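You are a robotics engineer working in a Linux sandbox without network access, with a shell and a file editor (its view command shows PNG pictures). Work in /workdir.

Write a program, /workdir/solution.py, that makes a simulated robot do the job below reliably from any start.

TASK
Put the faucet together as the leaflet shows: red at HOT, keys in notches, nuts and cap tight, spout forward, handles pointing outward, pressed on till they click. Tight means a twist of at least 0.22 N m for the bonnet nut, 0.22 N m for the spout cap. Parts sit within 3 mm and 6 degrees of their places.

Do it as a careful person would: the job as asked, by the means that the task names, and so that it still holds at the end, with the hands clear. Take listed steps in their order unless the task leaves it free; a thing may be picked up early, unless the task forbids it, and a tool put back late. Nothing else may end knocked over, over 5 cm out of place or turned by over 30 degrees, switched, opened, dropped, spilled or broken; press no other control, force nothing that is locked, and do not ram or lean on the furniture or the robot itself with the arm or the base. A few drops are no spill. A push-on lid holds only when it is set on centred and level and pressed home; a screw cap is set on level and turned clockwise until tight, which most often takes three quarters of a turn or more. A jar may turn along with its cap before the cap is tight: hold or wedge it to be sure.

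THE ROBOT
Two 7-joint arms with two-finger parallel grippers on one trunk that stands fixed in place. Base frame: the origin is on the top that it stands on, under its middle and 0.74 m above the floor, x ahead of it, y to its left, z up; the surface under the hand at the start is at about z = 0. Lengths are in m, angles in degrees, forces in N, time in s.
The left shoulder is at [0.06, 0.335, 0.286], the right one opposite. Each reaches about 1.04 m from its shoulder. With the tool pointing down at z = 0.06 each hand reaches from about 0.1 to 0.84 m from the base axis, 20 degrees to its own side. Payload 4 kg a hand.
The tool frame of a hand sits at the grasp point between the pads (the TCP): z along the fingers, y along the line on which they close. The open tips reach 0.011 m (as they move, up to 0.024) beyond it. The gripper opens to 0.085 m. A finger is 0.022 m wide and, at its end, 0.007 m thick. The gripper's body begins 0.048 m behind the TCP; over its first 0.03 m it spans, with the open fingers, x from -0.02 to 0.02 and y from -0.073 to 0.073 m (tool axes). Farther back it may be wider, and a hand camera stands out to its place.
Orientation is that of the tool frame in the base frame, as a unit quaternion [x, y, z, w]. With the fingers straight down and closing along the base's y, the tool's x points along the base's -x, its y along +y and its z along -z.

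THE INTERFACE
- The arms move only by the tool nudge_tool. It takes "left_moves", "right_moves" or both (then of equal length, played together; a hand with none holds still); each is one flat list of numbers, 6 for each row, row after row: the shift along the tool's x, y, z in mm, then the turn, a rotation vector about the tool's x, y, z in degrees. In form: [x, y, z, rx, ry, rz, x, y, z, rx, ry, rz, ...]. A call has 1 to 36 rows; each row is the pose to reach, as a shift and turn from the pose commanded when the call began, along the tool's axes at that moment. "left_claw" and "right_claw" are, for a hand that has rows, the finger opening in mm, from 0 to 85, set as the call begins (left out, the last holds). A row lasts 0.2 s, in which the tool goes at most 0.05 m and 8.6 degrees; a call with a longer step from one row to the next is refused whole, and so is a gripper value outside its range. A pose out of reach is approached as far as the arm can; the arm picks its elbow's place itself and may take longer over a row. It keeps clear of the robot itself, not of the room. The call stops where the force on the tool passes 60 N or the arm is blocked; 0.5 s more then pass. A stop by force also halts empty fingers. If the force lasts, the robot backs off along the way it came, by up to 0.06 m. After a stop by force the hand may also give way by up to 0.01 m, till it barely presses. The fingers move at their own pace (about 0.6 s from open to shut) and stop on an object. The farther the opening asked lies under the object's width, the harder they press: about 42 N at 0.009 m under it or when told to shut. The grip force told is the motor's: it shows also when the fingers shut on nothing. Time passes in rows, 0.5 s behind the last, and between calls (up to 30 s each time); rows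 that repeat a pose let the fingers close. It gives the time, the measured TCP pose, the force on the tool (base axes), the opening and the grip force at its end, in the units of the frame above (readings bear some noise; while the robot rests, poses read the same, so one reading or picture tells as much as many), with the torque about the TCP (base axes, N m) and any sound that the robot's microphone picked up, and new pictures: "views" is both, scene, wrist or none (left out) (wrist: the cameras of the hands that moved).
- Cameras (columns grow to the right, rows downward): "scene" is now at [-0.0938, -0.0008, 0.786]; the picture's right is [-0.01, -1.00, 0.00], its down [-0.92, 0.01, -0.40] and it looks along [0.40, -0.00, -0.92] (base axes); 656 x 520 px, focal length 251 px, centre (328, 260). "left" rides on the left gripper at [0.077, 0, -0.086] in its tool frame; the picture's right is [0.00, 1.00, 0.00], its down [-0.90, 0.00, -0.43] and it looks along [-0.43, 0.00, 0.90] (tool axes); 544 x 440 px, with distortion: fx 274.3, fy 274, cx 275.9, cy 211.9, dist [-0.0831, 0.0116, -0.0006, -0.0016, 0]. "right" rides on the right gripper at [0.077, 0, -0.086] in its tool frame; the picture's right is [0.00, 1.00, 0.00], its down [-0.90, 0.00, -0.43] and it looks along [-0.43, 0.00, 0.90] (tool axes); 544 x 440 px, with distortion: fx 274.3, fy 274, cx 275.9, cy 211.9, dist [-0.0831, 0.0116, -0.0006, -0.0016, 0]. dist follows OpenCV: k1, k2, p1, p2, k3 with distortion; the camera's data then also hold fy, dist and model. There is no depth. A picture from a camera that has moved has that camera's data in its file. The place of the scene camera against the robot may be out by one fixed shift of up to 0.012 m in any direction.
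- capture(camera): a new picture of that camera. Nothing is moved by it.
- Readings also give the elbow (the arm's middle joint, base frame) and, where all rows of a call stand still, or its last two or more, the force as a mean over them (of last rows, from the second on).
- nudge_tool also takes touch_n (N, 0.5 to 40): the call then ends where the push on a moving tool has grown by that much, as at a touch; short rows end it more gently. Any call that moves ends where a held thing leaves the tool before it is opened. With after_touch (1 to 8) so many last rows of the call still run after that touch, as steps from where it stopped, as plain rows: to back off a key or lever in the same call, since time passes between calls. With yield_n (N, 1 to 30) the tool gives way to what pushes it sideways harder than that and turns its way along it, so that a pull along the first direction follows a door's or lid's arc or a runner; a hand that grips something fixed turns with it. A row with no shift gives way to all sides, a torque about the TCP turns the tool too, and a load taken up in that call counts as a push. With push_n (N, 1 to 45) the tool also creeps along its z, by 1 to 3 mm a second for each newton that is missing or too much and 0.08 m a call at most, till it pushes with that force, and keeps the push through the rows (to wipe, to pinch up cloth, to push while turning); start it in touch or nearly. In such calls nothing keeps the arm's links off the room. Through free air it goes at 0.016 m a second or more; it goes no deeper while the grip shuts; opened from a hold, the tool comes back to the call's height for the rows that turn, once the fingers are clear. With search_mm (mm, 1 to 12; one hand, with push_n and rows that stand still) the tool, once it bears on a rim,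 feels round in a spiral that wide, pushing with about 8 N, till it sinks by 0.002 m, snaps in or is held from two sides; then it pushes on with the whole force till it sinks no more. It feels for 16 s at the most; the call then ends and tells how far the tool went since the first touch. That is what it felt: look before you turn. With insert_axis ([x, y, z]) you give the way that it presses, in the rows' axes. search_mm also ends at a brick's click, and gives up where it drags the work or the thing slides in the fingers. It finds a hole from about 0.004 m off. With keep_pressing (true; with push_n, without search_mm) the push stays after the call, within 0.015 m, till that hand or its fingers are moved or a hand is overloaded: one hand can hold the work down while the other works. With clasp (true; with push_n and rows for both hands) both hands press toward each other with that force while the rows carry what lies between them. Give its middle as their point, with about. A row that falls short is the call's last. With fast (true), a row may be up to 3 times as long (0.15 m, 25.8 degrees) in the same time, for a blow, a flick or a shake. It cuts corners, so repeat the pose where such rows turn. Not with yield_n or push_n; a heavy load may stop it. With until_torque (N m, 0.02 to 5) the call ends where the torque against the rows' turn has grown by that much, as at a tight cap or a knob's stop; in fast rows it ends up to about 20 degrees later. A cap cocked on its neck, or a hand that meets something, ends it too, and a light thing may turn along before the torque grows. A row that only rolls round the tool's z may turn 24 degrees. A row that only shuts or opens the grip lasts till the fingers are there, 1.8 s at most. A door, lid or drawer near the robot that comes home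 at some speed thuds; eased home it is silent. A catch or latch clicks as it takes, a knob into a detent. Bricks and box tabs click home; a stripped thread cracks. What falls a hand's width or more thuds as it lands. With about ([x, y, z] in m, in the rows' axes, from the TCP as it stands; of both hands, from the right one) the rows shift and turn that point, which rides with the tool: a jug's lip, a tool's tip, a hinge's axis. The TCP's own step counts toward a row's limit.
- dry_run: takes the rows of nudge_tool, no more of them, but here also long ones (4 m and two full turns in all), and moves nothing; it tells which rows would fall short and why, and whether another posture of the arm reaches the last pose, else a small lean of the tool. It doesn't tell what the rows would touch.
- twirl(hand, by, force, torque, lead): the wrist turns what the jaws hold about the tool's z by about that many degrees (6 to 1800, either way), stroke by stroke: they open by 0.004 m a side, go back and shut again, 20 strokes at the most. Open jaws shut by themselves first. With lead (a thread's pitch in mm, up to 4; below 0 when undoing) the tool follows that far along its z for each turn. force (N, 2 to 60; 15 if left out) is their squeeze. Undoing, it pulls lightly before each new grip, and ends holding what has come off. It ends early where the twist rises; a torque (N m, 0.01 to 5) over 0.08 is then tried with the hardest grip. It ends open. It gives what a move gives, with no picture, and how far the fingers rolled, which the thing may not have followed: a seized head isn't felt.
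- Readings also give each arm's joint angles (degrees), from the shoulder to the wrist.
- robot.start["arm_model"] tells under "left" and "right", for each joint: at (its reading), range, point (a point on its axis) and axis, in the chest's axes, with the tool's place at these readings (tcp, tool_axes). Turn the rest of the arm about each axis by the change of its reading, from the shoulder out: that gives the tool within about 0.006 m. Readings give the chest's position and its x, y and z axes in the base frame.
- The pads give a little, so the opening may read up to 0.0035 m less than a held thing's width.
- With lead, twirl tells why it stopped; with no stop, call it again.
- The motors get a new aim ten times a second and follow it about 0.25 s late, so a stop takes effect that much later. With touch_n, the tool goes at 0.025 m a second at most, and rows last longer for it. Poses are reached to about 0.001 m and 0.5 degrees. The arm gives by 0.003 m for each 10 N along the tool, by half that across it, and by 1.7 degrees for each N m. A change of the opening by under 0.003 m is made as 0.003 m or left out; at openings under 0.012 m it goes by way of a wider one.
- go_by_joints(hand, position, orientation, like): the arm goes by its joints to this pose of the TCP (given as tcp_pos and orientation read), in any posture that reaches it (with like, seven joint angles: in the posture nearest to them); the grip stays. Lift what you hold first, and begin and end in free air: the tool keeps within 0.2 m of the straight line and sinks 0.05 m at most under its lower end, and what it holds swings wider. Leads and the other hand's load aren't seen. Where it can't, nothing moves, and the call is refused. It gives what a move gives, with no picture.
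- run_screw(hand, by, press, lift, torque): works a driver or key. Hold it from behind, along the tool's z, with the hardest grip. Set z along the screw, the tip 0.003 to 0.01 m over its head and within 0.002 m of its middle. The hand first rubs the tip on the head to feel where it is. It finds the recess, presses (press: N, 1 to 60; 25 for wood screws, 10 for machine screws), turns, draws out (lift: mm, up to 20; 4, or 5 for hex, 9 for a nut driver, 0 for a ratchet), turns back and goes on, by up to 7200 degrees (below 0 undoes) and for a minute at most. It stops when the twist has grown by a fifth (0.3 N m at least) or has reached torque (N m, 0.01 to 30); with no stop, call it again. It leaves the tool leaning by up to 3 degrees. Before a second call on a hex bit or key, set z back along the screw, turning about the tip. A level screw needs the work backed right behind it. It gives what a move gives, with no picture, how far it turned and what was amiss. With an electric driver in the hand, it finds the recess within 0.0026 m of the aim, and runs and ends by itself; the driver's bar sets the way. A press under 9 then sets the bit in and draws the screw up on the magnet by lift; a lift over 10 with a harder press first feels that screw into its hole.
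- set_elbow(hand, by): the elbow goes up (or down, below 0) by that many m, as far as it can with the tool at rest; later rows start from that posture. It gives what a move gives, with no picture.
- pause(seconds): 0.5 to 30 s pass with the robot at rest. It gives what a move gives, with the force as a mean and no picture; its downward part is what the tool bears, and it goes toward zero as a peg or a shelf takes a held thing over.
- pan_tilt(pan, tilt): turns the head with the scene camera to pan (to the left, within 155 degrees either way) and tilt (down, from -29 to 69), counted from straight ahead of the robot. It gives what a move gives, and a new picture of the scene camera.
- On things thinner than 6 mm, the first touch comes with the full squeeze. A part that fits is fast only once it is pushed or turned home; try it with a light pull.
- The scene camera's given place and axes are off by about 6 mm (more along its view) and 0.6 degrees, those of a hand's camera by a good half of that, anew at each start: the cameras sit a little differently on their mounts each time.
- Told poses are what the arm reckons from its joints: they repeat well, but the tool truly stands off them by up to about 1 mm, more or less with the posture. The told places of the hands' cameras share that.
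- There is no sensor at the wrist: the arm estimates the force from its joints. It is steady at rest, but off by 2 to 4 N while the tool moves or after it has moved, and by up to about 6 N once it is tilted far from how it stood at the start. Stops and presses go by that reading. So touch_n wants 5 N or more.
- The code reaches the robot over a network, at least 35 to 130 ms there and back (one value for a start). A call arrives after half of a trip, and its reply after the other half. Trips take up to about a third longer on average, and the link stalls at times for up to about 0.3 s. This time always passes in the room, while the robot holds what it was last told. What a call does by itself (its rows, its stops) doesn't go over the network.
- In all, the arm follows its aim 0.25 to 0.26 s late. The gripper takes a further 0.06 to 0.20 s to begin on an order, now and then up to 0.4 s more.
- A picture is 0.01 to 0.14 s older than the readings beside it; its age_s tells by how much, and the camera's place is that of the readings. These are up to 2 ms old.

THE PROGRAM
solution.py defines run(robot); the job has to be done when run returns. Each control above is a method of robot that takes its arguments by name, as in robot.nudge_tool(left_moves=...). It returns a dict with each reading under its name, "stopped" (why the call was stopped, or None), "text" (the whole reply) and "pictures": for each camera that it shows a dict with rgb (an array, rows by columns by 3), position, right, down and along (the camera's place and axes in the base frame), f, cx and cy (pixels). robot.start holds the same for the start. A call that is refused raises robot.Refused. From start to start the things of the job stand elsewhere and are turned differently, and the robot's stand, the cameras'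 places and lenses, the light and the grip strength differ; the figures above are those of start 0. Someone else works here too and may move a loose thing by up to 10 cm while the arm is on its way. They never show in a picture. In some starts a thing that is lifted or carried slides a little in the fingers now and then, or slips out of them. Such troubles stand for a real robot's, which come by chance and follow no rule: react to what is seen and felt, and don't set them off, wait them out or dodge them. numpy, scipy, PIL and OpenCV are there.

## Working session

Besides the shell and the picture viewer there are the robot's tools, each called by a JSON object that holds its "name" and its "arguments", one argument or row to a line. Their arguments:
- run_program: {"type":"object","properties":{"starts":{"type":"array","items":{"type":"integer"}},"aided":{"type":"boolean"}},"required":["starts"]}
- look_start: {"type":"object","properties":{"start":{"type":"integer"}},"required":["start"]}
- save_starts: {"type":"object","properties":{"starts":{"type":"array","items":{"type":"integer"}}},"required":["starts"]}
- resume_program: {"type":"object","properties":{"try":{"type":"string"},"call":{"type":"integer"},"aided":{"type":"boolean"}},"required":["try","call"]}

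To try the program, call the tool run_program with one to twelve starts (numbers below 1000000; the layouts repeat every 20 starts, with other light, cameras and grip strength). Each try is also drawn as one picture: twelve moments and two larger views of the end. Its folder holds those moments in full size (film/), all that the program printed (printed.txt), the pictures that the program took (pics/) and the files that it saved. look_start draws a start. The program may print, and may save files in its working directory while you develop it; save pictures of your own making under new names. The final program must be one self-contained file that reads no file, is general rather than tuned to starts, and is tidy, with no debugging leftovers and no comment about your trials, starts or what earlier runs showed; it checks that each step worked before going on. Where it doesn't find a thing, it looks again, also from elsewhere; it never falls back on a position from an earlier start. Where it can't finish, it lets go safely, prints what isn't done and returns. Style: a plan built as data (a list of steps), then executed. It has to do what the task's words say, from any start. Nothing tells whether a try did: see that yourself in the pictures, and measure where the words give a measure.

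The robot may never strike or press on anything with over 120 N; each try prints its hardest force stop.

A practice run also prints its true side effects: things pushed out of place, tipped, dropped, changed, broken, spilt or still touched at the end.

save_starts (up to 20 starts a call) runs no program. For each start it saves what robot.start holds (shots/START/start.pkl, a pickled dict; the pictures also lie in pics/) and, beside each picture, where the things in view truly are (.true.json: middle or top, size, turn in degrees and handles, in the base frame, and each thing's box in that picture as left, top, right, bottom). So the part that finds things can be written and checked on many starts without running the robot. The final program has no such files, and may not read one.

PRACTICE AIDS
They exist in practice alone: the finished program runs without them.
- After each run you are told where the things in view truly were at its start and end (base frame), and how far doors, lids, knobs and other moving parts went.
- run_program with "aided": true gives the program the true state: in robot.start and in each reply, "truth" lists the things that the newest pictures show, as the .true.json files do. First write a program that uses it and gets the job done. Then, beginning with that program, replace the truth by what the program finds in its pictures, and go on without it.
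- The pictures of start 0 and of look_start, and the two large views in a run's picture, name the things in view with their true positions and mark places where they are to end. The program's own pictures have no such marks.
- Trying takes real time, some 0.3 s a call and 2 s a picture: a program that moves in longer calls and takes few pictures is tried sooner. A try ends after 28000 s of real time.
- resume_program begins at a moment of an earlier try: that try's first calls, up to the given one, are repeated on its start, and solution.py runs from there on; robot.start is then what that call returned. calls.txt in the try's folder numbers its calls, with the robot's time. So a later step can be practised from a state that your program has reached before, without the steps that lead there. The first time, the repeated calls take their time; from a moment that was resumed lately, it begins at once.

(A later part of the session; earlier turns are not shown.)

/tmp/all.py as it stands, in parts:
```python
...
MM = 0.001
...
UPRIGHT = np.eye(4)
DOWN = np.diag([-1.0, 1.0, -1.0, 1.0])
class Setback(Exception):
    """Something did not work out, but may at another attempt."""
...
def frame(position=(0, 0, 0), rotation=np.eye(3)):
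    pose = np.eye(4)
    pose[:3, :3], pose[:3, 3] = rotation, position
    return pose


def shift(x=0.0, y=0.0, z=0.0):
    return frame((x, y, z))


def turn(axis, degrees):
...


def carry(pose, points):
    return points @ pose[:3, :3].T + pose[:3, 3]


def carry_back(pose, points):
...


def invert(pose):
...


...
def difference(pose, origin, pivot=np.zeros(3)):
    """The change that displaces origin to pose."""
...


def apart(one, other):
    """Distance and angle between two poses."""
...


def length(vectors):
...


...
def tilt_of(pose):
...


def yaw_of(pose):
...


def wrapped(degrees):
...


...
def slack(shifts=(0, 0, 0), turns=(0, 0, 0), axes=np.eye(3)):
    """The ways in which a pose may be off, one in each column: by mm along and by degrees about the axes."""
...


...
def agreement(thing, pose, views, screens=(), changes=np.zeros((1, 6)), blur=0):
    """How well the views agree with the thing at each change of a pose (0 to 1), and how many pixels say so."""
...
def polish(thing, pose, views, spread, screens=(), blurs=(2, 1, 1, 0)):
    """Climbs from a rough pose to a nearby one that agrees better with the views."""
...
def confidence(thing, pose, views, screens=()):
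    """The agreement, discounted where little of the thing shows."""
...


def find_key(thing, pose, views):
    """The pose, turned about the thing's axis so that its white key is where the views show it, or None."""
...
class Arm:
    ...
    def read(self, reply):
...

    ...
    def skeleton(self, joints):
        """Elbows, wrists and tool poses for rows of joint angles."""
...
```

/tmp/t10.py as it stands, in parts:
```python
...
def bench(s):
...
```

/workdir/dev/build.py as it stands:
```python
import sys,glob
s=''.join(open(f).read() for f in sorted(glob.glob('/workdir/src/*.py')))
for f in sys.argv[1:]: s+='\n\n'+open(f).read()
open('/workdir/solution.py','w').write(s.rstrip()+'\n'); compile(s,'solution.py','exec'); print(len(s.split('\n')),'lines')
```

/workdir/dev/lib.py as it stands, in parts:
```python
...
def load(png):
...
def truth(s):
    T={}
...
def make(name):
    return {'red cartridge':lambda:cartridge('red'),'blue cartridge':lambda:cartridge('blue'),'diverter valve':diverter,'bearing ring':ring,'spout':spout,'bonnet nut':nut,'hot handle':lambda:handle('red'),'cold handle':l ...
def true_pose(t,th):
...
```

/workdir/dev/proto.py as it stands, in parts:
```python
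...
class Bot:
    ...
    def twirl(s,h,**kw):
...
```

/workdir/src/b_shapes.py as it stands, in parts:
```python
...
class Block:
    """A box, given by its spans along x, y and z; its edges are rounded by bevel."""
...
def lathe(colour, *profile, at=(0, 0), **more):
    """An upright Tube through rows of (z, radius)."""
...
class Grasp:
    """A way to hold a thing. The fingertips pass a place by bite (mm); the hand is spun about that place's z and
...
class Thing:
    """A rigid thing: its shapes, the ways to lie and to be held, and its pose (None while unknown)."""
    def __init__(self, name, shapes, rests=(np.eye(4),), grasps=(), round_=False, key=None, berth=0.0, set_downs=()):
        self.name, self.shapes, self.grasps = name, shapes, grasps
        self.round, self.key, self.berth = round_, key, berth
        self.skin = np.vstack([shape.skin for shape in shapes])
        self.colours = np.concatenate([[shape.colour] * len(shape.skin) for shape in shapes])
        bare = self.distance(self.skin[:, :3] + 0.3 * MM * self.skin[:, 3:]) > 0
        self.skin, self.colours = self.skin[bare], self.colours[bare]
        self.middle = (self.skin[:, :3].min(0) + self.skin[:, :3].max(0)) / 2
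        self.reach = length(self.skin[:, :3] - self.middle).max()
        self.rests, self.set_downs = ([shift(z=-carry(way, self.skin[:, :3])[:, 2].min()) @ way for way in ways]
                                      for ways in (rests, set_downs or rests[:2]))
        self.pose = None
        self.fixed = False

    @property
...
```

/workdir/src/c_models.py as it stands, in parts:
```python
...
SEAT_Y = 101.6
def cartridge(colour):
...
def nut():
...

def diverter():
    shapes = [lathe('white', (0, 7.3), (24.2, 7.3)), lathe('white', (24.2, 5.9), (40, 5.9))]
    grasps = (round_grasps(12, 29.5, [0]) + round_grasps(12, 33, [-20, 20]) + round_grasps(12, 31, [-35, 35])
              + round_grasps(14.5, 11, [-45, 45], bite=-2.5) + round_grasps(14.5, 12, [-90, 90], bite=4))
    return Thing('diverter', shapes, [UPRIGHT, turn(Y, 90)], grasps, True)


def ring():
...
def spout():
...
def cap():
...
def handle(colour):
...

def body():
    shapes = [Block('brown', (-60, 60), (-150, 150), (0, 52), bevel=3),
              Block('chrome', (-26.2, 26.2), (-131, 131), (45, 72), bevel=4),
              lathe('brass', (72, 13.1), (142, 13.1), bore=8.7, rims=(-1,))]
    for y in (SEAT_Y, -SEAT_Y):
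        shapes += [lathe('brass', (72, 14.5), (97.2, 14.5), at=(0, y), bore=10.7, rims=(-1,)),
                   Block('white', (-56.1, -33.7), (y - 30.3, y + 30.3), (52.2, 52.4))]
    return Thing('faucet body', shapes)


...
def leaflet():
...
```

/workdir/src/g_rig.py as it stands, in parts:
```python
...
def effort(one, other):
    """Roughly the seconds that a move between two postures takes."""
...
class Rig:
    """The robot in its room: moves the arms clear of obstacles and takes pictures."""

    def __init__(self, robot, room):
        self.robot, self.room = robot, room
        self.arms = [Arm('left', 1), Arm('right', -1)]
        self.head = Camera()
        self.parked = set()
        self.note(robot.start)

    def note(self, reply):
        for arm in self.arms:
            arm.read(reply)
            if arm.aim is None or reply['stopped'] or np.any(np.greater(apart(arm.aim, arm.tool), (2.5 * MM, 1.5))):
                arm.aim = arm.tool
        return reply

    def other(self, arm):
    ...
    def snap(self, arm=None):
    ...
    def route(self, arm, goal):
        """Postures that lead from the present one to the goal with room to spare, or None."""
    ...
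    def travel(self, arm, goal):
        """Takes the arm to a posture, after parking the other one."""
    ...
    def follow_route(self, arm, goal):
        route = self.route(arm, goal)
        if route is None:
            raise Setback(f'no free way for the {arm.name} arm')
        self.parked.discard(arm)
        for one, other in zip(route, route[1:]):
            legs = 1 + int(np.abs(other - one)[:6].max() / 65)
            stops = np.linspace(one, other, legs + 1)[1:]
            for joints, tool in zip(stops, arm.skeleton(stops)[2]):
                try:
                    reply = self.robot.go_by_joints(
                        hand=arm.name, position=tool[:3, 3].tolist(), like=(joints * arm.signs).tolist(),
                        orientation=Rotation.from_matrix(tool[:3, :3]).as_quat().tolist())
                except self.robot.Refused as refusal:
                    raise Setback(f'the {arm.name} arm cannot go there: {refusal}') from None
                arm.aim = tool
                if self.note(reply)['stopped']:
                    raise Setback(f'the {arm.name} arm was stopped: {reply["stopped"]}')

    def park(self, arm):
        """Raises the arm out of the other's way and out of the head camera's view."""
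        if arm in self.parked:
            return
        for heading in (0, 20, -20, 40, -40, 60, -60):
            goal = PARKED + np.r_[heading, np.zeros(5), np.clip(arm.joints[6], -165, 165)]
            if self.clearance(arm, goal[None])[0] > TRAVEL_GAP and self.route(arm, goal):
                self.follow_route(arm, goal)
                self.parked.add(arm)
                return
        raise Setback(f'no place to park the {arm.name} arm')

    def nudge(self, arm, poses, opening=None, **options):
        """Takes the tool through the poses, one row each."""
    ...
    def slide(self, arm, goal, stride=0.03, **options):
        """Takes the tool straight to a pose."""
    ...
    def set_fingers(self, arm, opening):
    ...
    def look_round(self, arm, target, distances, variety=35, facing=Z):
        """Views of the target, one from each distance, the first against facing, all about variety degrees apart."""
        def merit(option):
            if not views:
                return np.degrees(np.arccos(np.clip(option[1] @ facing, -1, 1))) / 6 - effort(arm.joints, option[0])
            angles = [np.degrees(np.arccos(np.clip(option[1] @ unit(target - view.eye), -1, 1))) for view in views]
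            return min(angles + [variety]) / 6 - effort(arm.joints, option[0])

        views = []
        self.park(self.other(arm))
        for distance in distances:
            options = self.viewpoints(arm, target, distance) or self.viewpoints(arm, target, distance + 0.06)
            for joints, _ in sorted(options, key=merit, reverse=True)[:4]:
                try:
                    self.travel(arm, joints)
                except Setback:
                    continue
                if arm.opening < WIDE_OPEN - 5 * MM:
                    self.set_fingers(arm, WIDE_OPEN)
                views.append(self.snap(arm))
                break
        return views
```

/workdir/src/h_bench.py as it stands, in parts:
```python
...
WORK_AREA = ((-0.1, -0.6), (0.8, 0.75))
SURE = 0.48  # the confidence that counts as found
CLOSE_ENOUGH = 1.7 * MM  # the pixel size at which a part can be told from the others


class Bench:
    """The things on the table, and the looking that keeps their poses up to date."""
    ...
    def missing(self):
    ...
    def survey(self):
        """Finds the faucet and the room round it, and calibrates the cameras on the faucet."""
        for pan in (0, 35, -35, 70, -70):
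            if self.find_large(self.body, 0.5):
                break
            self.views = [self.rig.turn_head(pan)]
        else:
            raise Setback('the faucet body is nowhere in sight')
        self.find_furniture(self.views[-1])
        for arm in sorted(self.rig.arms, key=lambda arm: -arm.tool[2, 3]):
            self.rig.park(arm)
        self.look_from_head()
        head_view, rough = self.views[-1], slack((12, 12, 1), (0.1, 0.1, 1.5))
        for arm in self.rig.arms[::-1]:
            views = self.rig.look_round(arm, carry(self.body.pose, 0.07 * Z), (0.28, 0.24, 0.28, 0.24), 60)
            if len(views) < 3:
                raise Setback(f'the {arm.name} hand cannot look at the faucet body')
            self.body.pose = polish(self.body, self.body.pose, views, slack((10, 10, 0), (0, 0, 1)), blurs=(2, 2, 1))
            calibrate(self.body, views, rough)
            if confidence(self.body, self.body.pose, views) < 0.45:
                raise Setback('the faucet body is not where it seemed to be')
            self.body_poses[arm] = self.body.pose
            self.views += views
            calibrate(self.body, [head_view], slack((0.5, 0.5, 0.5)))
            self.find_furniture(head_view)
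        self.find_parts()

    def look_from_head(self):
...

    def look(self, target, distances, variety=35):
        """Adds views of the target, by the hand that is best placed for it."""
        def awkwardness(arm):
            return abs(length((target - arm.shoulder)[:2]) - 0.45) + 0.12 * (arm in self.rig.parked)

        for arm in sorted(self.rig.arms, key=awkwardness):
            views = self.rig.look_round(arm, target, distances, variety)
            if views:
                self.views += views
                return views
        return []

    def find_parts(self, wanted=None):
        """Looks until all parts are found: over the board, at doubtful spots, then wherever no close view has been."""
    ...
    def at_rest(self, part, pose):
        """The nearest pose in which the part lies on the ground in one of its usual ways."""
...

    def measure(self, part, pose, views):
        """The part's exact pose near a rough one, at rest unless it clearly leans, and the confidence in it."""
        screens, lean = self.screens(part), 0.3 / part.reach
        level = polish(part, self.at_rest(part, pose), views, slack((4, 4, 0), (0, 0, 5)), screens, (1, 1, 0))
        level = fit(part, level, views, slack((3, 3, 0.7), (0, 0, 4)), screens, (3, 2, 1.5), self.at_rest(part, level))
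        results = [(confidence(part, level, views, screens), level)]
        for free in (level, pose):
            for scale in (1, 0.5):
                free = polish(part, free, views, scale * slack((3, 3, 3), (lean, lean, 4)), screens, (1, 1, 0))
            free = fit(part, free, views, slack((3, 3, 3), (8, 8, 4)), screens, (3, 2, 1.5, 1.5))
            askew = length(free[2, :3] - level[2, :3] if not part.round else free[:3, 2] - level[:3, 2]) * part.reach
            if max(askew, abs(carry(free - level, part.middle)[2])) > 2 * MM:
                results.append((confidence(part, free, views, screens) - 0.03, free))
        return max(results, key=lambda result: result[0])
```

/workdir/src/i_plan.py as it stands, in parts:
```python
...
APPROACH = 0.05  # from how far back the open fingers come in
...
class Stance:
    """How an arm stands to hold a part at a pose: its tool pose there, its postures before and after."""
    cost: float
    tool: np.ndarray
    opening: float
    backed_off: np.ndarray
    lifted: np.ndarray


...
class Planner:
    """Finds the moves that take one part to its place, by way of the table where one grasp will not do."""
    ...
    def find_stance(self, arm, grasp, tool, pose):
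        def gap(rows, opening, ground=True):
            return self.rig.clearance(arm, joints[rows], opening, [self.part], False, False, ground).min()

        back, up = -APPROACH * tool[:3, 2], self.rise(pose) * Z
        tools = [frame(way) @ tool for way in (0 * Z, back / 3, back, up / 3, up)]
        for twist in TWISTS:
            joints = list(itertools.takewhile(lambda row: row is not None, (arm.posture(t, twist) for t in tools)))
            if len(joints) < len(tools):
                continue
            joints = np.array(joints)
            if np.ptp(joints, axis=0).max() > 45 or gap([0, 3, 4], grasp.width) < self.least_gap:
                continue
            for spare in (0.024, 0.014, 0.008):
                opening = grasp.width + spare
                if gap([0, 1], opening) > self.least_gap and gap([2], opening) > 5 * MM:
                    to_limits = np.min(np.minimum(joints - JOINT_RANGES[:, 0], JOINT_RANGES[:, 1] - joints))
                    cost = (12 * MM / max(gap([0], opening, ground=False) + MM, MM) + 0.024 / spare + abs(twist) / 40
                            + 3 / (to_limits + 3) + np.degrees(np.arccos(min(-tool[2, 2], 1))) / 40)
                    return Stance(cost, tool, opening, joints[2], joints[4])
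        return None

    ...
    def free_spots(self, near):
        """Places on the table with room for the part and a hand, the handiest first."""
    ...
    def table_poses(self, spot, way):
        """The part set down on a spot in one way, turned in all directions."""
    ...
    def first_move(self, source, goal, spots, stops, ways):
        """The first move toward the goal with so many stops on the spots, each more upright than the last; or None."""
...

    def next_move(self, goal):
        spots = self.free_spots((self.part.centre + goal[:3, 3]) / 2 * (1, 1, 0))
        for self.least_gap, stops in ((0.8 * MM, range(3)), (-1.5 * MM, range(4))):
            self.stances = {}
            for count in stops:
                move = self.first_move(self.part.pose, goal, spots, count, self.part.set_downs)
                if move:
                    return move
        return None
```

```bash
cd /workdir && python3 - <<'E'
import re
def sub(f,a,b):
    s=open(f).read(); assert s.count(a)==1,(f,a,s.count(a)); open(f,'w').write(s.replace(a,b))
g='src/g_rig.py'
s=open(g).read()
i=s.index("        for one, other in zip(route, route[1:]):\n            legs"); j=s.index("    def park(")
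s=s[:i]+'''        for one, other in zip(route, route[1:]):
            self.swing(arm, one, other)

    def swing(self, arm, one, other):
        """Takes the arm from one posture to the other, in halves where the way is long or is refused."""
        span, tool = np.abs(other - one)[:6].max(), arm.skeleton(other[None])[2][0]
        if span < 65:
            try:
                reply = self.robot.go_by_joints(
                    hand=arm.name, position=tool[:3, 3].tolist(), like=(other * arm.signs).tolist(),
                    orientation=Rotation.from_matrix(tool[:3, :3]).as_quat().tolist())
            except self.robot.Refused as refusal:
                if span < 10:
                    raise Setback(f'the {arm.name} arm cannot go there: {refusal}') from None
            else:
                arm.aim = tool
                if self.note(reply)['stopped']:
                    raise Setback(f'the {arm.name} arm was stopped: {reply["stopped"]}')
                return
        self.swing(arm, one, (one + other) / 2)
        self.swing(arm, (one + other) / 2, other)

'''+s[j:]
open(g,'w').write(s)
sub(g,"        self.parked = set()\n","        self.parked, self.sounds = set(), ''\n")
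sub(g,"    def note(self, reply):\n","    def note(self, reply):\n        self.sounds += reply.get('heard') or ''\n")
sub(g,'''                except Setback:
                    continue
''','''                except Setback:
                    continue
''')
h='src/h_bench.py'
sub(h,"def look(self, target, distances, variety=35):","def look(self, target, distances, variety=35, facing=Z):")
sub(h,"views = self.rig.look_round(arm, target, distances, variety)\n","views = self.rig.look_round(arm, target, distances, variety, facing)\n")
sub(h,'''    def measure(self, part, pose, views):
        """The part's exact pose near a rough one, at rest unless it clearly leans, and the confidence in it."""
        screens, lean = self.screens(part), 0.3 / part.reach
        level = polish(part, self.at_rest(part, pose), views, slack((4, 4, 0), (0, 0, 5)), screens, (1, 1, 0))
        level = fit(part, level, views, slack((3, 3, 0.7), (0, 0, 4)), screens, (3, 2, 1.5), self.at_rest(part, level))
''','''    def measure(self, part, pose, views):
        """The part's exact pose near a rough one, at rest unless it clearly leans, and the confidence in it."""
        screens, lean = self.screens(part), 0.3 / part.reach
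        level = pose if part.fitted else self.at_rest(part, pose)
        level = polish(part, level, views, slack((4, 4, 0), (0, 0, 5)), screens, (1, 1, 0))
        level = fit(part, level, views, slack((3, 3, 0.7), (0, 0, 4)), screens, (3, 2, 1.5),
                    level if part.fitted else self.at_rest(part, level))
''')
open(h,'a').write('''
    def search_again(self, near):
        """Forgets where the loose parts were and finds them anew, beginning near a point."""
        for part in self.parts:
            if not part.fitted:
                part.pose = None
        for arm in sorted(self.rig.arms, key=lambda arm: -arm.tool[2, 3]):
            self.rig.park(arm)
        self.look_from_head()
        self.find_parts(near * (1, 1, 0) + 0.02 * Z)

    def inspect(self, part):
        """Measures the part's pose from close by; tells whether its key, if it has one, was seen."""
        distance, views = max(0.19, 0.13 + 1.4 * part.reach), []
        for variety in (35, 70):
            views += self.look(part.centre, (distance, distance), variety, part.pose[:3, 2])
            score, pose = self.measure(part, part.pose, views)
            keyed = pose if part.key is None else find_key(part, pose, views)
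            if score > SURE and keyed is not None:
                break
        others = [other for other in self.parts if other.name != part.name and not other.fitted]
        rival = max((confidence(other, pose, views, self.screens(part)) for other in others), default=0)
        if score < (SEEN if part.fitted else max(SURE, rival)):
            part.fitted = False
            raise Setback(f'the {part.name} is not where it was')
        part.pose = pose if keyed is None else keyed
        return keyed is not None

    def confirm(self, part, view):
        """Checks that the part is still there, and corrects its pose for the hand that took the view."""
        screens = self.screens(part)
        pose = fit(part, part.pose, [view], slack((1.5, 1.5, 0.3), (0, 0, 1)), screens, (3, 2, 1.5))
        score, amount = agreement(part, pose, [view], screens)
        if amount > 25 and score[0] < SEEN:
            raise Setback(f'the {part.name} has moved')
        part.pose = pose

    def locate_socket(self, socket, arm, view):
        """The body's pose as one arm finds it by a socket in its view."""
        screens = [thing for thing in self.parts if thing.pose is not None]
        pose = fit(socket, self.body_poses[arm], [view], slack((1, 1, 0.2)), screens, (3, 2, 1.5))
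        score, amount = agreement(self.body, pose, [view], screens)
        if amount > 100 and score[0] < SEEN:
            raise Setback('the faucet body has moved')
        return pose

    def check_grip(self, arm, view):
        """Measures how the load sits between the fingers, where it may have slid."""
        part, axes, screens = arm.load, arm.tool[:3, :3], self.screens(arm.load)
        expected, pads = arm.tool @ arm.grip, carry_back(arm.grip, 0.015 * Z)
        pose = fit(part, expected, [view], slack((1, 0.7, 0.4), (0.3, 0.7, 0.3), axes), screens, (3, 2, 1.5), pivot=pads)
        slid = expected
        for scale in (1, 0.6):
            slid = polish(part, slid, [view], scale * slack((5, 0, 4), (0, 8, 0), axes), screens)
        slid = fit(part, slid, [view], slack((2, 0.7, 2), (0.3, 4, 0.3), axes), screens, (3, 2, 1.5), pivot=pads)
        if confidence(part, slid, [view], screens) > confidence(part, pose, [view], screens) + 0.06:
            pose = slid
        keyed = part.key and find_key(part, pose, [view])
        if keyed is not None and apart(keyed, pose)[1] < 10:
            pose = keyed
        arm.grip = invert(arm.tool) @ pose
''')
sub(h,"SURE = 0.48  # the confidence that counts as found\n","SURE = 0.48  # the confidence that counts as found\nSEEN = 0.35  # the confidence that confirms a thing where it is expected\n")
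sub('src/b_shapes.py',"        self.fixed = False\n","        self.fitted = False\n")

p='src/i_plan.py'
sub(p,'''    opening: float
    backed_off''','''    opening: float
    rise: float
    backed_off''')
sub(p,"return Stance(cost, tool, opening, joints[2], joints[4])","return Stance(cost, tool, opening, up[2], joints[2], joints[4])")
s=open(p).read(); i=s.index("    def next_move(")
s=s[:i]+'''    def next_move(self, goal, direct=True):
        """The next move toward the goal: with the fewest stops, and with room to spare if there is one."""
        spots = self.free_spots((self.part.centre + goal[:3, 3]) / 2 * (1, 1, 0))
        for self.least_gap, most in ((0.8 * MM, 2), (-1.5 * MM, 3)):
            self.stances = {}
            for stops in range(1 - direct, most + 1):
                move = self.first_move(self.part.pose, goal, spots, stops, self.part.set_downs)
                if move:
                    return move
        raise Setback(f'no way to take the {self.part.name} to its place')

    def hold(self, grasps):
        """The best arm, grasp and stance for working on the part where it is."""
        options = [(arm, grasp, stance) for arm in self.rig.arms for grasp in grasps
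                   if (stance := self.stance(arm, grasp, self.part.pose))]
        if not options:
            raise Setback(f'no hand can get at the {self.part.name}')
        return min(options, key=lambda o: o[1].penalty + o[2].cost + effort(o[0].joints, o[2].backed_off) / 4)

    def way_down(self, arm):
        """A pose on the table for the part that the arm holds, and the stance for it."""
        grasp = Grasp(UPRIGHT, 0, arm.opening / MM)
        grasp.tool = invert(arm.grip)
        spins = [turn(Z, spin) for spin in (range(0, 360, 30) if self.part.round else [0])]
        for way, spot in itertools.product(self.part.set_downs, self.free_spots(arm.tool[:3, 3] * (1, 1, 0))):
            options = [(pose @ spin, stance) for pose in self.table_poses(spot, way) for spin in spins
                       if (stance := self.stance(arm, grasp, pose @ spin))]
            if options:
                return min(options, key=lambda option: option[1].cost + effort(arm.joints, option[1].lifted) / 4)
        raise Setback(f'no place to put the {self.part.name} down')
'''
open(p,'w').write(s)
sub('src/c_models.py','''def body():
    shapes = [Block('brown', (-60, 60), (-150, 150), (0, 52), bevel=3),
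              Block('chrome', (-26.2, 26.2), (-131, 131), (45, 72), bevel=4),
              lathe('brass', (72, 13.1), (142, 13.1), bore=8.7, rims=(-1,))]
    for y in (SEAT_Y, -SEAT_Y):
        shapes += [lathe('brass', (72, 14.5), (97.2, 14.5), at=(0, y), bore=10.7, rims=(-1,)),
                   Block('white', (-56.1, -33.7), (y - 30.3, y + 30.3), (52.2, 52.4))]
    return Thing('faucet body', shapes)
''','''def socket(y, heights, radius, bore=0):
    """Something on the body that a part goes into or over."""
    return Thing('socket', [lathe('brass', *[(z, radius) for z in heights], at=(0, y), bore=bore, rims=(-1,))])


POST = socket(0, (72, 142), 13.1, 8.7)
HOT_SEAT, COLD_SEAT = (socket(y, (72, 97.2), 14.5, 10.7) for y in (SEAT_Y, -SEAT_Y))
HOT_STEM, COLD_STEM = (socket(y, (112, 132.3), 4.8) for y in (SEAT_Y, -SEAT_Y))


def body():
    shapes = [Block('brown', (-60, 60), (-150, 150), (0, 52), bevel=3),
              Block('chrome', (-26.2, 26.2), (-131, 131), (45, 72), bevel=4)]
    shapes += [Block('white', (-56.1, -33.7), (y - 30.3, y + 30.3), (52.2, 52.4)) for y in (SEAT_Y, -SEAT_Y)]
    return Thing('faucet body', shapes + POST.shapes + HOT_SEAT.shapes + COLD_SEAT.shapes)
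''')
E
cat > src/j_hands.py <<'E'


# ---------------------------------------------------------------- handling parts

TOUCH = 6  # newtons
TIGHT = 0.4  # newton metres
SEATED = 2.5 * MM
SEARCH = [0 * X] + [carry(turn(Z, angle), radius * MM * X)
                    for radius, first in ((1.3, 0), (2.5, 30)) for angle in first + np.array([0, 180, 60, 240, 120, 300])]
KEY_SEARCH = (0, 4, -4, 8, -8, 13, -13)


class Hands:
    """Picks parts up, sets them down and works on them. Whatever goes wrong, the hand ends in free air."""

    def __init__(self, bench):
        self.bench, self.rig = bench, bench.rig

    def reach_for(self, part, arm, grasp, stance, opening=None):
        """Brings the fingers to the part, after a last look at it."""
        self.rig.set_fingers(arm, stance.opening if opening is None else opening)
        self.rig.travel(arm, stance.backed_off)
        self.bench.confirm(part, self.rig.snap(arm))
        tool = part.pose @ grasp.tool
        self.rig.slide(arm, tool @ shift(z=-0.9 * APPROACH))
        self.rig.slide(arm, tool, 4 * MM, touch_n=TOUCH + 1)
        if apart(arm.tool, tool)[0] > 3 * MM:
            self.back_off(arm)
            grasp.penalty += 2
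            raise Setback(f'the {arm.name} hand met something on its way to the {part.name}')

    def back_off(self, arm, opening=None):
        if opening is not None:
            self.rig.set_fingers(arm, opening)
        self.rig.slide(arm, arm.aim @ shift(z=-APPROACH), 10 * MM)

    def close_on(self, part, arm, grasp, stance):
        self.reach_for(part, arm, grasp, stance)
        self.rig.set_fingers(arm, 0)
        if abs(arm.opening - grasp.width) > 3.5 * MM:
            self.back_off(arm, stance.opening)
            grasp.penalty += 2
            raise Setback(f'the fingers missed the {part.name}')

    def pick_up(self, part, move):
        arm = move.arm
        self.close_on(part, arm, move.grasp, move.pick)
        arm.load, arm.grip, part.pose, part.fitted = part, invert(arm.tool) @ part.pose, None, False
        if self.rig.slide(arm, shift(z=move.pick.rise) @ arm.aim, 5 * MM, touch_n=15)['stopped']:
            self.let_go(arm, move.pick)
            raise Setback(f'the {part.name} did not come along')

    def let_go(self, arm, stance):
        arm.load.pose, arm.load = arm.tool @ arm.grip, None
        self.back_off(arm, stance.opening)

    def check_hold(self, arm):
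        """Makes sure that the load is still between the fingers."""
        if arm.opening < 4 * MM:
            part, arm.load = arm.load, None
            self.back_off(arm)
            raise Setback(f'the {part.name} has slipped out of the fingers')

    def look_at_load(self, arm):
        self.check_hold(arm)
        view = self.rig.snap(arm)
        self.bench.check_grip(arm, view)
        return view

    def carry_to(self, arm, pose, stride=0.02, **options):
        """Takes the load straight to a pose."""
        self.rig.slide(arm, pose @ invert(arm.grip), stride, **options)
        self.check_hold(arm)

    def set_down(self, arm, target, stance):
        """Puts the load on the table."""
        part = arm.load
        self.rig.travel(arm, stance.lifted)
        self.look_at_load(arm)
        self.carry_to(arm, shift(z=0.02) @ target)
        self.carry_to(arm, shift(z=-1.5 * MM) @ target, 3 * MM, touch_n=TOUCH)
        self.let_go(arm, stance)
        part.pose = self.bench.at_rest(part, part.pose)

    def insert(self, move, socket):
        """Lowers the load into or over a socket; where it catches, tries again a little aside or turned."""
        arm, part, place = move.arm, move.arm.load, invert(self.bench.body.pose) @ move.target
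        entry = socket.skin[:, 2].max() - place[2, 3]
        stages = [entry - 8 * MM] * int(entry > 0.02) + [-1.5 * MM]
        offsets, spins = list(SEARCH), list(KEY_SEARCH)
        self.rig.travel(arm, move.place.lifted)
        while offsets and spins:
            body_pose = self.bench.locate_socket(socket, arm, self.look_at_load(arm))
            target = frame(offsets[0]) @ body_pose @ place @ turn(Z, spins[0])
            self.carry_to(arm, shift(z=move.place.rise - 8 * MM) @ target)
            for stage in stages:
                self.carry_to(arm, shift(z=stage) @ target, 3.5 * MM, touch_n=TOUCH)
                self.look_at_load(arm)
                height = (arm.tool @ arm.grip - target)[2, 3]
                if height > max(stage, 0) + SEATED:
                    break
            else:
                self.let_go(arm, move.place)
                part.fitted = True
                return
            (spins if part.key and height < entry - 6 * MM else offsets).pop(0)
            self.rig.slide(arm, shift(z=move.place.rise - height) @ arm.aim, 8 * MM)
        raise Setback(f'the {part.name} does not go on')

    def unload(self, arm):
        """Frees a hand of what it may still hold."""
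        self.rig.set_fingers(arm, 0)
        if arm.opening < 4 * MM:
            arm.load = None
        else:
            self.set_down(arm, *Planner(self.bench, arm.load).way_down(arm))

    def screw(self, part):
        """Turns the part clockwise until it is tight."""
        grasps = [grasp for grasp in part.grasps if grasp.final]
        arm, grasp, stance = Planner(self.bench, part).hold(grasps)
        self.reach_for(part, arm, grasp, stance)
        for _ in range(3):
            reply = self.rig.note(self.rig.robot.twirl(hand=arm.name, by=1200, torque=TIGHT, lead=1.5))
            if reply['stopped']:
                break
        self.back_off(arm)
        if 'torque' not in (reply['stopped'] or ''):
            raise Setback(f'the {part.name} does not get tight')

    def press(self, part):
        """Presses on the part's top with shut fingers until it clicks."""
        grasps = [Grasp(shift(z=part.skin[:, 2].max()), spin, 0, bite=-1.5) for spin in range(0, 360, 30)]
        arm, grasp, stance = Planner(self.bench, part).hold(grasps)
        self.reach_for(part, arm, grasp, stance, opening=0)
        for force in (20, 30, 40):
            if 'snap' not in self.rig.sounds:
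                self.rig.nudge(arm, [arm.aim] * 10, push_n=force)
        self.back_off(arm)
        if 'snap' not in self.rig.sounds:
            raise Setback(f'the {part.name} does not click')

    def swivel(self, part, angle):
        """Turns a fitted part about its axis."""
        arm, grasp, stance = Planner(self.bench, part).hold([grasp for grasp in part.grasps if grasp.final])
        self.close_on(part, arm, grasp, stance)
        grip, shares = invert(part.pose) @ arm.aim, np.linspace(0, 1, 3 + int(abs(angle) / 6))[1:]
        self.rig.nudge(arm, [part.pose @ turn(Z, share * angle) @ grip for share in shares], touch_n=20)
        part.pose = arm.tool @ invert(grip)
        self.back_off(arm, stance.opening)
E
cat > src/k_job.py <<'E'


# ---------------------------------------------------------------- the job

ATTEMPTS = 7


class Job:
    """Carries out steps. Each action first looks at how things are, so it can be repeated after a setback."""

    def __init__(self, robot):
        parts = [spout(), handle('red'), handle('blue'), cartridge('red'), cartridge('blue'), cap(), nut(), nut(),
                 ring(), diverter()]
        self.bench = Bench(robot, parts)
        self.rig, self.hands, self.done = self.bench.rig, Hands(self.bench), {}

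    def place(self, step):
        return self.bench.body.pose @ shift(0, step.socket.middle[1], step.height * MM) @ turn(Z, step.yaw or 0)

    def part(self, step):
        """Of the parts with the step's name, the one nearest to its place."""
        named = [part for part in self.bench.parts if part.name == step.part and part.pose is not None]
        named = [part for part in named if self.done.get(part, step.socket) is step.socket]
        if not named:
            raise Setback(f'the {step.part} is not in sight')
        return min(named, key=lambda part: apart(part.pose, self.place(step))[0])

    def misturn(self, part, step):
        return 0 if step.yaw is None else wrapped(yaw_of(self.place(step)) - yaw_of(part.pose))

    def is_in_place(self, part, step):
        offset = (part.pose - self.place(step))[:3, 3]
        return (length(offset[:2]) < 3 * MM and offset[2] < SEATED and tilt_of(part.pose) < 5
                and (part.key is not None or abs(self.misturn(part, step)) < step.leeway))

    def fit(self, step):
        """Takes the part to its place."""
        for _ in range(7):
            part = self.part(step)
            key_seen = self.bench.inspect(part)
            part.fitted = self.is_in_place(part, step)
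            if part.fitted:
                return
            move = Planner(self.bench, part).next_move(shift(z=step.drop * MM) @ self.place(step), key_seen)
            self.hands.pick_up(part, move)
            if move.final:
                self.hands.insert(move, step.socket)
                part.pose = shift(z=-step.drop * MM) @ part.pose
            else:
                self.hands.set_down(move.arm, move.target, move.place)
        raise Setback(f'the {step.part} does not stay in its place')

    def screw(self, step):
        self.hands.screw(self.part(step))

    def press(self, step):
        self.hands.press(self.part(step))

    def aim(self, step):
        """Swivels the part until it points the right way."""
        part = self.part(step)
        for _ in range(3):
            self.bench.inspect(part)
            if abs(self.misturn(part, step)) < step.leeway:
                return
            self.hands.swivel(part, self.misturn(part, step))
        raise Setback(f'the {step.part} does not point the right way')

    def survey(self, _):
        self.bench.survey()

    def clear(self, _=None):
        """Frees both hands and raises them."""
        for arm in sorted(self.rig.arms, key=lambda arm: (arm.load is None, -arm.tool[2, 3])):
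            if arm.load:
                self.hands.unload(arm)
            self.rig.park(arm)

    def recover(self):
        """Starts afresh: with free hands and a new look at where the loose parts are."""
        lowest = min(self.rig.arms, key=lambda arm: arm.tool[2, 3]).tool[:3, 3]
        self.clear()
        if len(self.bench.body_poses) == len(self.rig.arms):
            self.bench.search_again(lowest)

    def carry_out(self, step):
        self.rig.sounds = ''
        for attempt in range(ATTEMPTS):
            try:
                if attempt:
                    self.recover()
                for action in step.actions:
                    action(self, step)
            except Setback as setback:
                print(f'{step.words}: {setback}')
            else:
                if step.part:
                    self.done[self.part(step)] = step.socket
                return True
        return False


@dataclass
class Step:
    """One step of the leaflet. The part's foot is to be at height (mm) on the socket, its x turned by yaw from the
    body's to within leeway; it is let go drop (mm) higher."""
    words: str
    actions: tuple
    part: str = None
    socket: Thing = None
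    height: float = 0
    yaw: float = None
    leeway: float = 4
    drop: float = 0


PLAN = [
    Step('find the faucet and its parts', (Job.survey,)),
    Step('red cartridge into HOT, key in the notch', (Job.fit,), 'red cartridge', HOT_SEAT, 72, yaw=-90),
    Step('blue cartridge into COLD, key in the notch', (Job.fit,), 'blue cartridge', COLD_SEAT, 72, yaw=90),
    Step('bonnet nut tight at HOT', (Job.fit, Job.screw), 'bonnet nut', HOT_SEAT, 92),
    Step('bonnet nut tight at COLD', (Job.fit, Job.screw), 'bonnet nut', COLD_SEAT, 92),
    Step('diverter into the post', (Job.fit,), 'diverter', POST, 114),
    Step('bearing ring over the post', (Job.fit,), 'bearing ring', POST, 72, drop=16),
    Step('spout over the post', (Job.fit,), 'spout', POST, 80, yaw=182, leeway=20),
    Step('spout cap tight', (Job.fit, Job.screw), 'spout cap', POST, 134),
    Step('spout forward', (Job.aim,), 'spout', POST, 80, yaw=180, leeway=3),
    Step('red handle clicked on at HOT, outward', (Job.fit, Job.press), 'red handle', HOT_STEM, 114.7, yaw=90),
    Step('blue handle clicked on at COLD, outward', (Job.fit, Job.press), 'blue handle', COLD_STEM, 114.7, yaw=-90),
    Step('hands clear', (Job.clear,)),
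]


def run(robot):
    job = Job(robot)
    for index, step in enumerate(PLAN):
        if not job.carry_out(step):
            job.carry_out(PLAN[-1])
            print('Not done:', '; '.join(left.words for left in PLAN[index:-1] or [step]))
            return
    print('The faucet is put together.')
E
cat > dev/trace.py <<'E'
# ---- development tracing (not part of the final program)
import functools, pickle, time
np.set_printoptions(precision=1, suppress=True, linewidth=200)
class _T: t = 0; truth = {}; log = open('trace.txt', 'w'); n = 0; job = None; views = []
def _say(*a):
    print(f'{_T.t:6.1f} #{_T.n}', *a, file=_T.log, flush=True)
class _Robot:
    def __init__(s, r): s.r = r; s.start = r.start; s.Refused = r.Refused; s.see(r.start)
    def see(s, reply):
        seen = {}
        for t in reply.get('truth') or []: seen.setdefault(t['name'], []).append(t)
        if reply.get('pictures'): _T.truth = seen
    def __getattr__(s, name):
        def call(**kw):
            try: reply = getattr(s.r, name)(**kw)
            except s.r.Refused as e:
                _say('REFUSED', name, e); raise
            _T.n += 1; _T.t = reply.get('time_s', _T.t); s.see(reply)
            if reply.get('stopped') or reply.get('heard') or name == 'twirl':
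                _say('   ', name, str(reply.get('stopped'))[:70], reply.get('heard') or '', reply.get('fingers rolled', ''))
            return reply
        return call
def _err(part, pose):
    n = {'red handle': 'hot handle', 'blue handle': 'cold handle', 'diverter': 'diverter valve'}.get(part.name, part.name)
    if pose is None or n not in _T.truth: return ''
    c = carry(pose, part.middle); t = min(_T.truth[n], key=lambda t: length(np.array(t['centre']) - c))
    yaw = t['yaw'] + (90 if 'body' in n else 180 if 'handle' in n else -90 if n == 'spout' else 0)
    return f"err{(c - t['centre']) * 1000} tilt {tilt_of(pose):.0f}/{t['tilt']}" + ('' if part.round and not part.key else f' yaw {wrapped(yaw_of(pose) - yaw):.1f}')
def _wrap(cls, name, after):
    f = getattr(cls, name)
    @functools.wraps(f)
    def g(*a, **k):
        r = f(*a, **k); after(r, *a); return r
    setattr(cls, name, g)
def _state(b):
    return dict(poses=[t.pose for t in b.room.things], fitted=[t.fitted for t in b.room.things], walls=b.room.walls, table=b.table and (b.table.shapes[0].centre, b.table.shapes[0].half, b.table.pose),
                cams={n: (c.error, c.table_tone) for n, c in (('left', b.rig.arms[0].camera), ('right', b.rig.arms[1].camera), ('scene', b.rig.head))},
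                arms=[(a.tool, a.joints, a.opening, a.load and b.parts.index(a.load), a.grip) for a in b.rig.arms], body_poses={a.name: p for a, p in b.body_poses.items()}, truth=_T.truth, n=_T.n)
def _viewed(v, rig, picture, arm=None):
    if _T.job:
        v.index = len(_T.views); _T.views.append(dict(cam=arm.name if arm else 'scene', **_state(_T.job.bench)))
_wrap(Rig, 'view', _viewed)
def _v(v): return f'v{getattr(v, "index", -1)}'
_last = {}
_wrap(Bench, 'measure', lambda r, b, p, pose, views: _last.update(score=r[0], views=views))
_wrap(Bench, 'inspect', lambda r, b, p: _say('  inspect', p.name, *map(_v, _last['views']), f"{_last['score']:.2f}", 'at', p.pose[:3, 3] * 1000, f'tilt {tilt_of(p.pose):.0f}', '' if r else 'NOKEY', _err(p, p.pose)))
_wrap(Bench, 'confirm', lambda r, b, p, v: _say('  confirm', _v(v), f'{agreement(p, p.pose, [v], b.screens(p))[0][0]:.2f}', _err(p, p.pose)))
_wrap(Bench, 'locate_socket', lambda r, b, s, a, v: _say('  socket', (r - b.body_poses[a])[:3, 3] * 1000, f'{agreement(b.body, r, [v], [t for t in b.parts if t.pose is not None])[0][0]:.2f}', _err(b.body, r)))
_wrap(Bench, 'find_parts', lambda r, b, *a: _say('  found; missing', [p.name for p in b.missing()], len(b.views), 'views'))
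_wrap(Planner, 'next_move', lambda m, p, *a: _say('  move', m.arm.name, 'final' if m.final else f'to {m.target[:3, 3] * 1000} tilt {tilt_of(m.target):.0f}', f'cost {m.cost:.1f} lean {tilt_of(m.pick.tool @ DOWN):.0f}>{tilt_of(m.place.tool @ DOWN):.0f} open {m.pick.opening * 1000:.0f}'))
_wrap(Hands, 'close_on', lambda r, h, p, a, g, s: _say('  closed', f'{a.opening * 1000:.1f}/{g.width * 1000:.1f}'))
_cg = Bench.check_grip
def _check(b, arm, v):
    old = arm.grip; _cg(b, arm, v); p = arm.load; pose = arm.tool @ arm.grip
    _say('  grip', _v(v), f'{confidence(p, pose, [v], b.screens(p)):.2f} z {pose[2, 3] * 1000:.1f} moved', difference(arm.grip, old) * [1e3, 1e3, 1e3, 57, 57, 57], _err(p, pose))
Bench.check_grip = _check
_co = Job.carry_out
def _carry(job, step):
    _T.job = job; _say(step.words.upper()); r = _co(job, step)
    pickle.dump(_T.views, open('views.pkl', 'wb')); return r
Job.carry_out = _carry
_si = Setback.__init__
def _setback(s, *a): _si(s, *a); _say('SETBACK', *a)
Setback.__init__ = _setback
_run = run
def run(robot):
    try: _run(_Robot(robot))
    finally: pickle.dump(_T.views, open('views.pkl', 'wb')); _say('END')
E
python3 dev/build.py dev/trace.py && python3 -c "
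import sys; sys.path.insert(0,'dev'); from lib import *; print(len(PLAN))"
```

```text
1819 lines
13
```

{"name": "run_program", "arguments": {
  "starts": [5,2],
  "aided": true
}}

```text
start 5: the program ran to its end; ended at 1219 s after 494 calls; force stops 0; side effects: faucet diverter is still touched; picture: runs/013_start5/film.png
truly, at the start (base frame, m): red cartridge middle [0.058, -0.113, 0.031], turned 139.0 degrees; blue cartridge middle [0.25, 0.07, 0.04], turned 101.0 degrees; diverter valve middle [0.438, 0.013, 0.029], turned -44.0 degrees; bearing ring middle [0.198, -0.13, 0.004], turned -132.0 degrees; spout middle [0.356, 0.265, 0.059], turned -90.0 degrees; bonnet nut middle [0.443, 0.083, 0.021], turned -178.0 degrees; hot handle middle [0.416, 0.19, 0.026], turned 0.0 degrees; bonnet nut middle [0.384, 0.05, 0.021], turned 172.0 degrees; cold handle middle [0.218, 0.18, 0.026], turned -166.0 degrees; spout cap middle [0.297, 0.115, 0.026], turned 90.0 degrees; leaflet middle [0.594, 0.13, 0.133], turned -90.0 degrees; faucet parts board middle [0.335, 0.15, 0.031], turned -90.0 degrees; faucet body middle [0.4, -0.21, 0.071], turned -90.0 degrees
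truly, at the end (base frame, m): red cartridge middle [0.401, -0.111, 0.103], turned -93.0 degrees; blue cartridge middle [0.401, -0.309, 0.103], turned 90.0 degrees; diverter valve middle [0.383, -0.22, 0.143], turned 154.0 degrees; bearing ring middle [0.198, -0.13, 0.004], turned -132.0 degrees; spout middle [0.356, 0.265, 0.059], turned -90.0 degrees; bonnet nut middle [0.4, -0.311, 0.1], turned 62.0 degrees; hot handle middle [0.416, 0.19, 0.026], turned 0.0 degrees; bonnet nut middle [0.4, -0.108, 0.1], turned 155.0 degrees; cold handle middle [0.218, 0.18, 0.026], turned -166.0 degrees; spout cap middle [0.297, 0.115, 0.026], turned 90.0 degrees; faucet body middle [0.4, -0.21, 0.071], turned -90.0 degrees; faucet parts board middle [0.335, 0.15, 0.031], turned -90.0 degrees; leaflet middle [0.594, 0.13, 0.133], turned -90.0 degrees
diverter into the post: the diverter does not go on
diverter into the post: the diverter does not go on
diverter into the post: the diverter does not go on
diverter into the post: no place to put the diverter down
diverter into the post: no place to put the diverter down
diverter into the post: no place to put the diverter down
diverter into the post: no place to put the diverter down
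hands clear: no place to put the diverter down
hands clear: no place to put the diverter down
hands clear: no place to put the diverter down
hands clear: no place to put the diverter down
hands clear: no place to put the diverter down
hands clear: no place to put the diverter down
hands clear: no place to put the diverter down
Not done: diverter into the post; bearing ring over the post; spout over the post; spout cap tight; spout forward; red handle clicked on at HOT, outward; blue handle clicked on at COLD, outward

start 2: the program ran to its end; ended at 1176 s after 430 calls; force stops 0; side effects: none; picture: runs/013_start2/film.png
truly, at the start (base frame, m): red cartridge middle [0.435, 0.463, 0.031], turned -40.0 degrees; blue cartridge middle [0.129, 0.153, 0.031], turned -141.0 degrees; diverter valve middle [0.252, 0.15, 0.029], turned -122.0 degrees; bearing ring middle [0.2, -0.036, 0.004], turned 73.0 degrees; spout middle [0.347, 0.378, 0.059], turned -90.0 degrees; bonnet nut middle [0.434, 0.242, 0.021], turned -70.0 degrees; hot handle middle [0.408, 0.304, 0.026], turned 0.0 degrees; bonnet nut middle [0.365, 0.229, 0.021], turned 90.0 degrees; cold handle middle [0.297, 0.299, 0.026], turned -14.0 degrees; spout cap middle [0.209, 0.202, 0.026], turned 68.0 degrees; faucet body middle [0.4, -0.11, 0.071], turned -90.0 degrees; leaflet middle [0.592, 0.216, 0.133], turned -90.0 degrees; faucet parts board middle [0.327, 0.263, 0.031], turned -90.0 degrees
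truly, at the end (base frame, m): bearing ring middle [0.4, -0.11, 0.076], turned 132.0 degrees; spout middle [0.311, -0.109, 0.13], turned -91.0 degrees; bonnet nut middle [0.4, -0.211, 0.1], turned -81.0 degrees; hot handle middle [0.399, 0.018, 0.13], turned -90.0 degrees; bonnet nut middle [0.399, -0.008, 0.1], turned 88.0 degrees; cold handle middle [0.4, -0.238, 0.13], turned 91.0 degrees; spout cap middle [0.4, -0.11, 0.147], turned 68.0 degrees
blue handle clicked on at COLD, outward: the right arm was stopped: stopped (right hand): the held thing left the tool; the commanded pose is now the measured one
blue handle clicked on at COLD, outward: the right arm was stopped: stopped (right hand): the held thing left the tool; the commanded pose is now the measured one
The faucet is put together.
```

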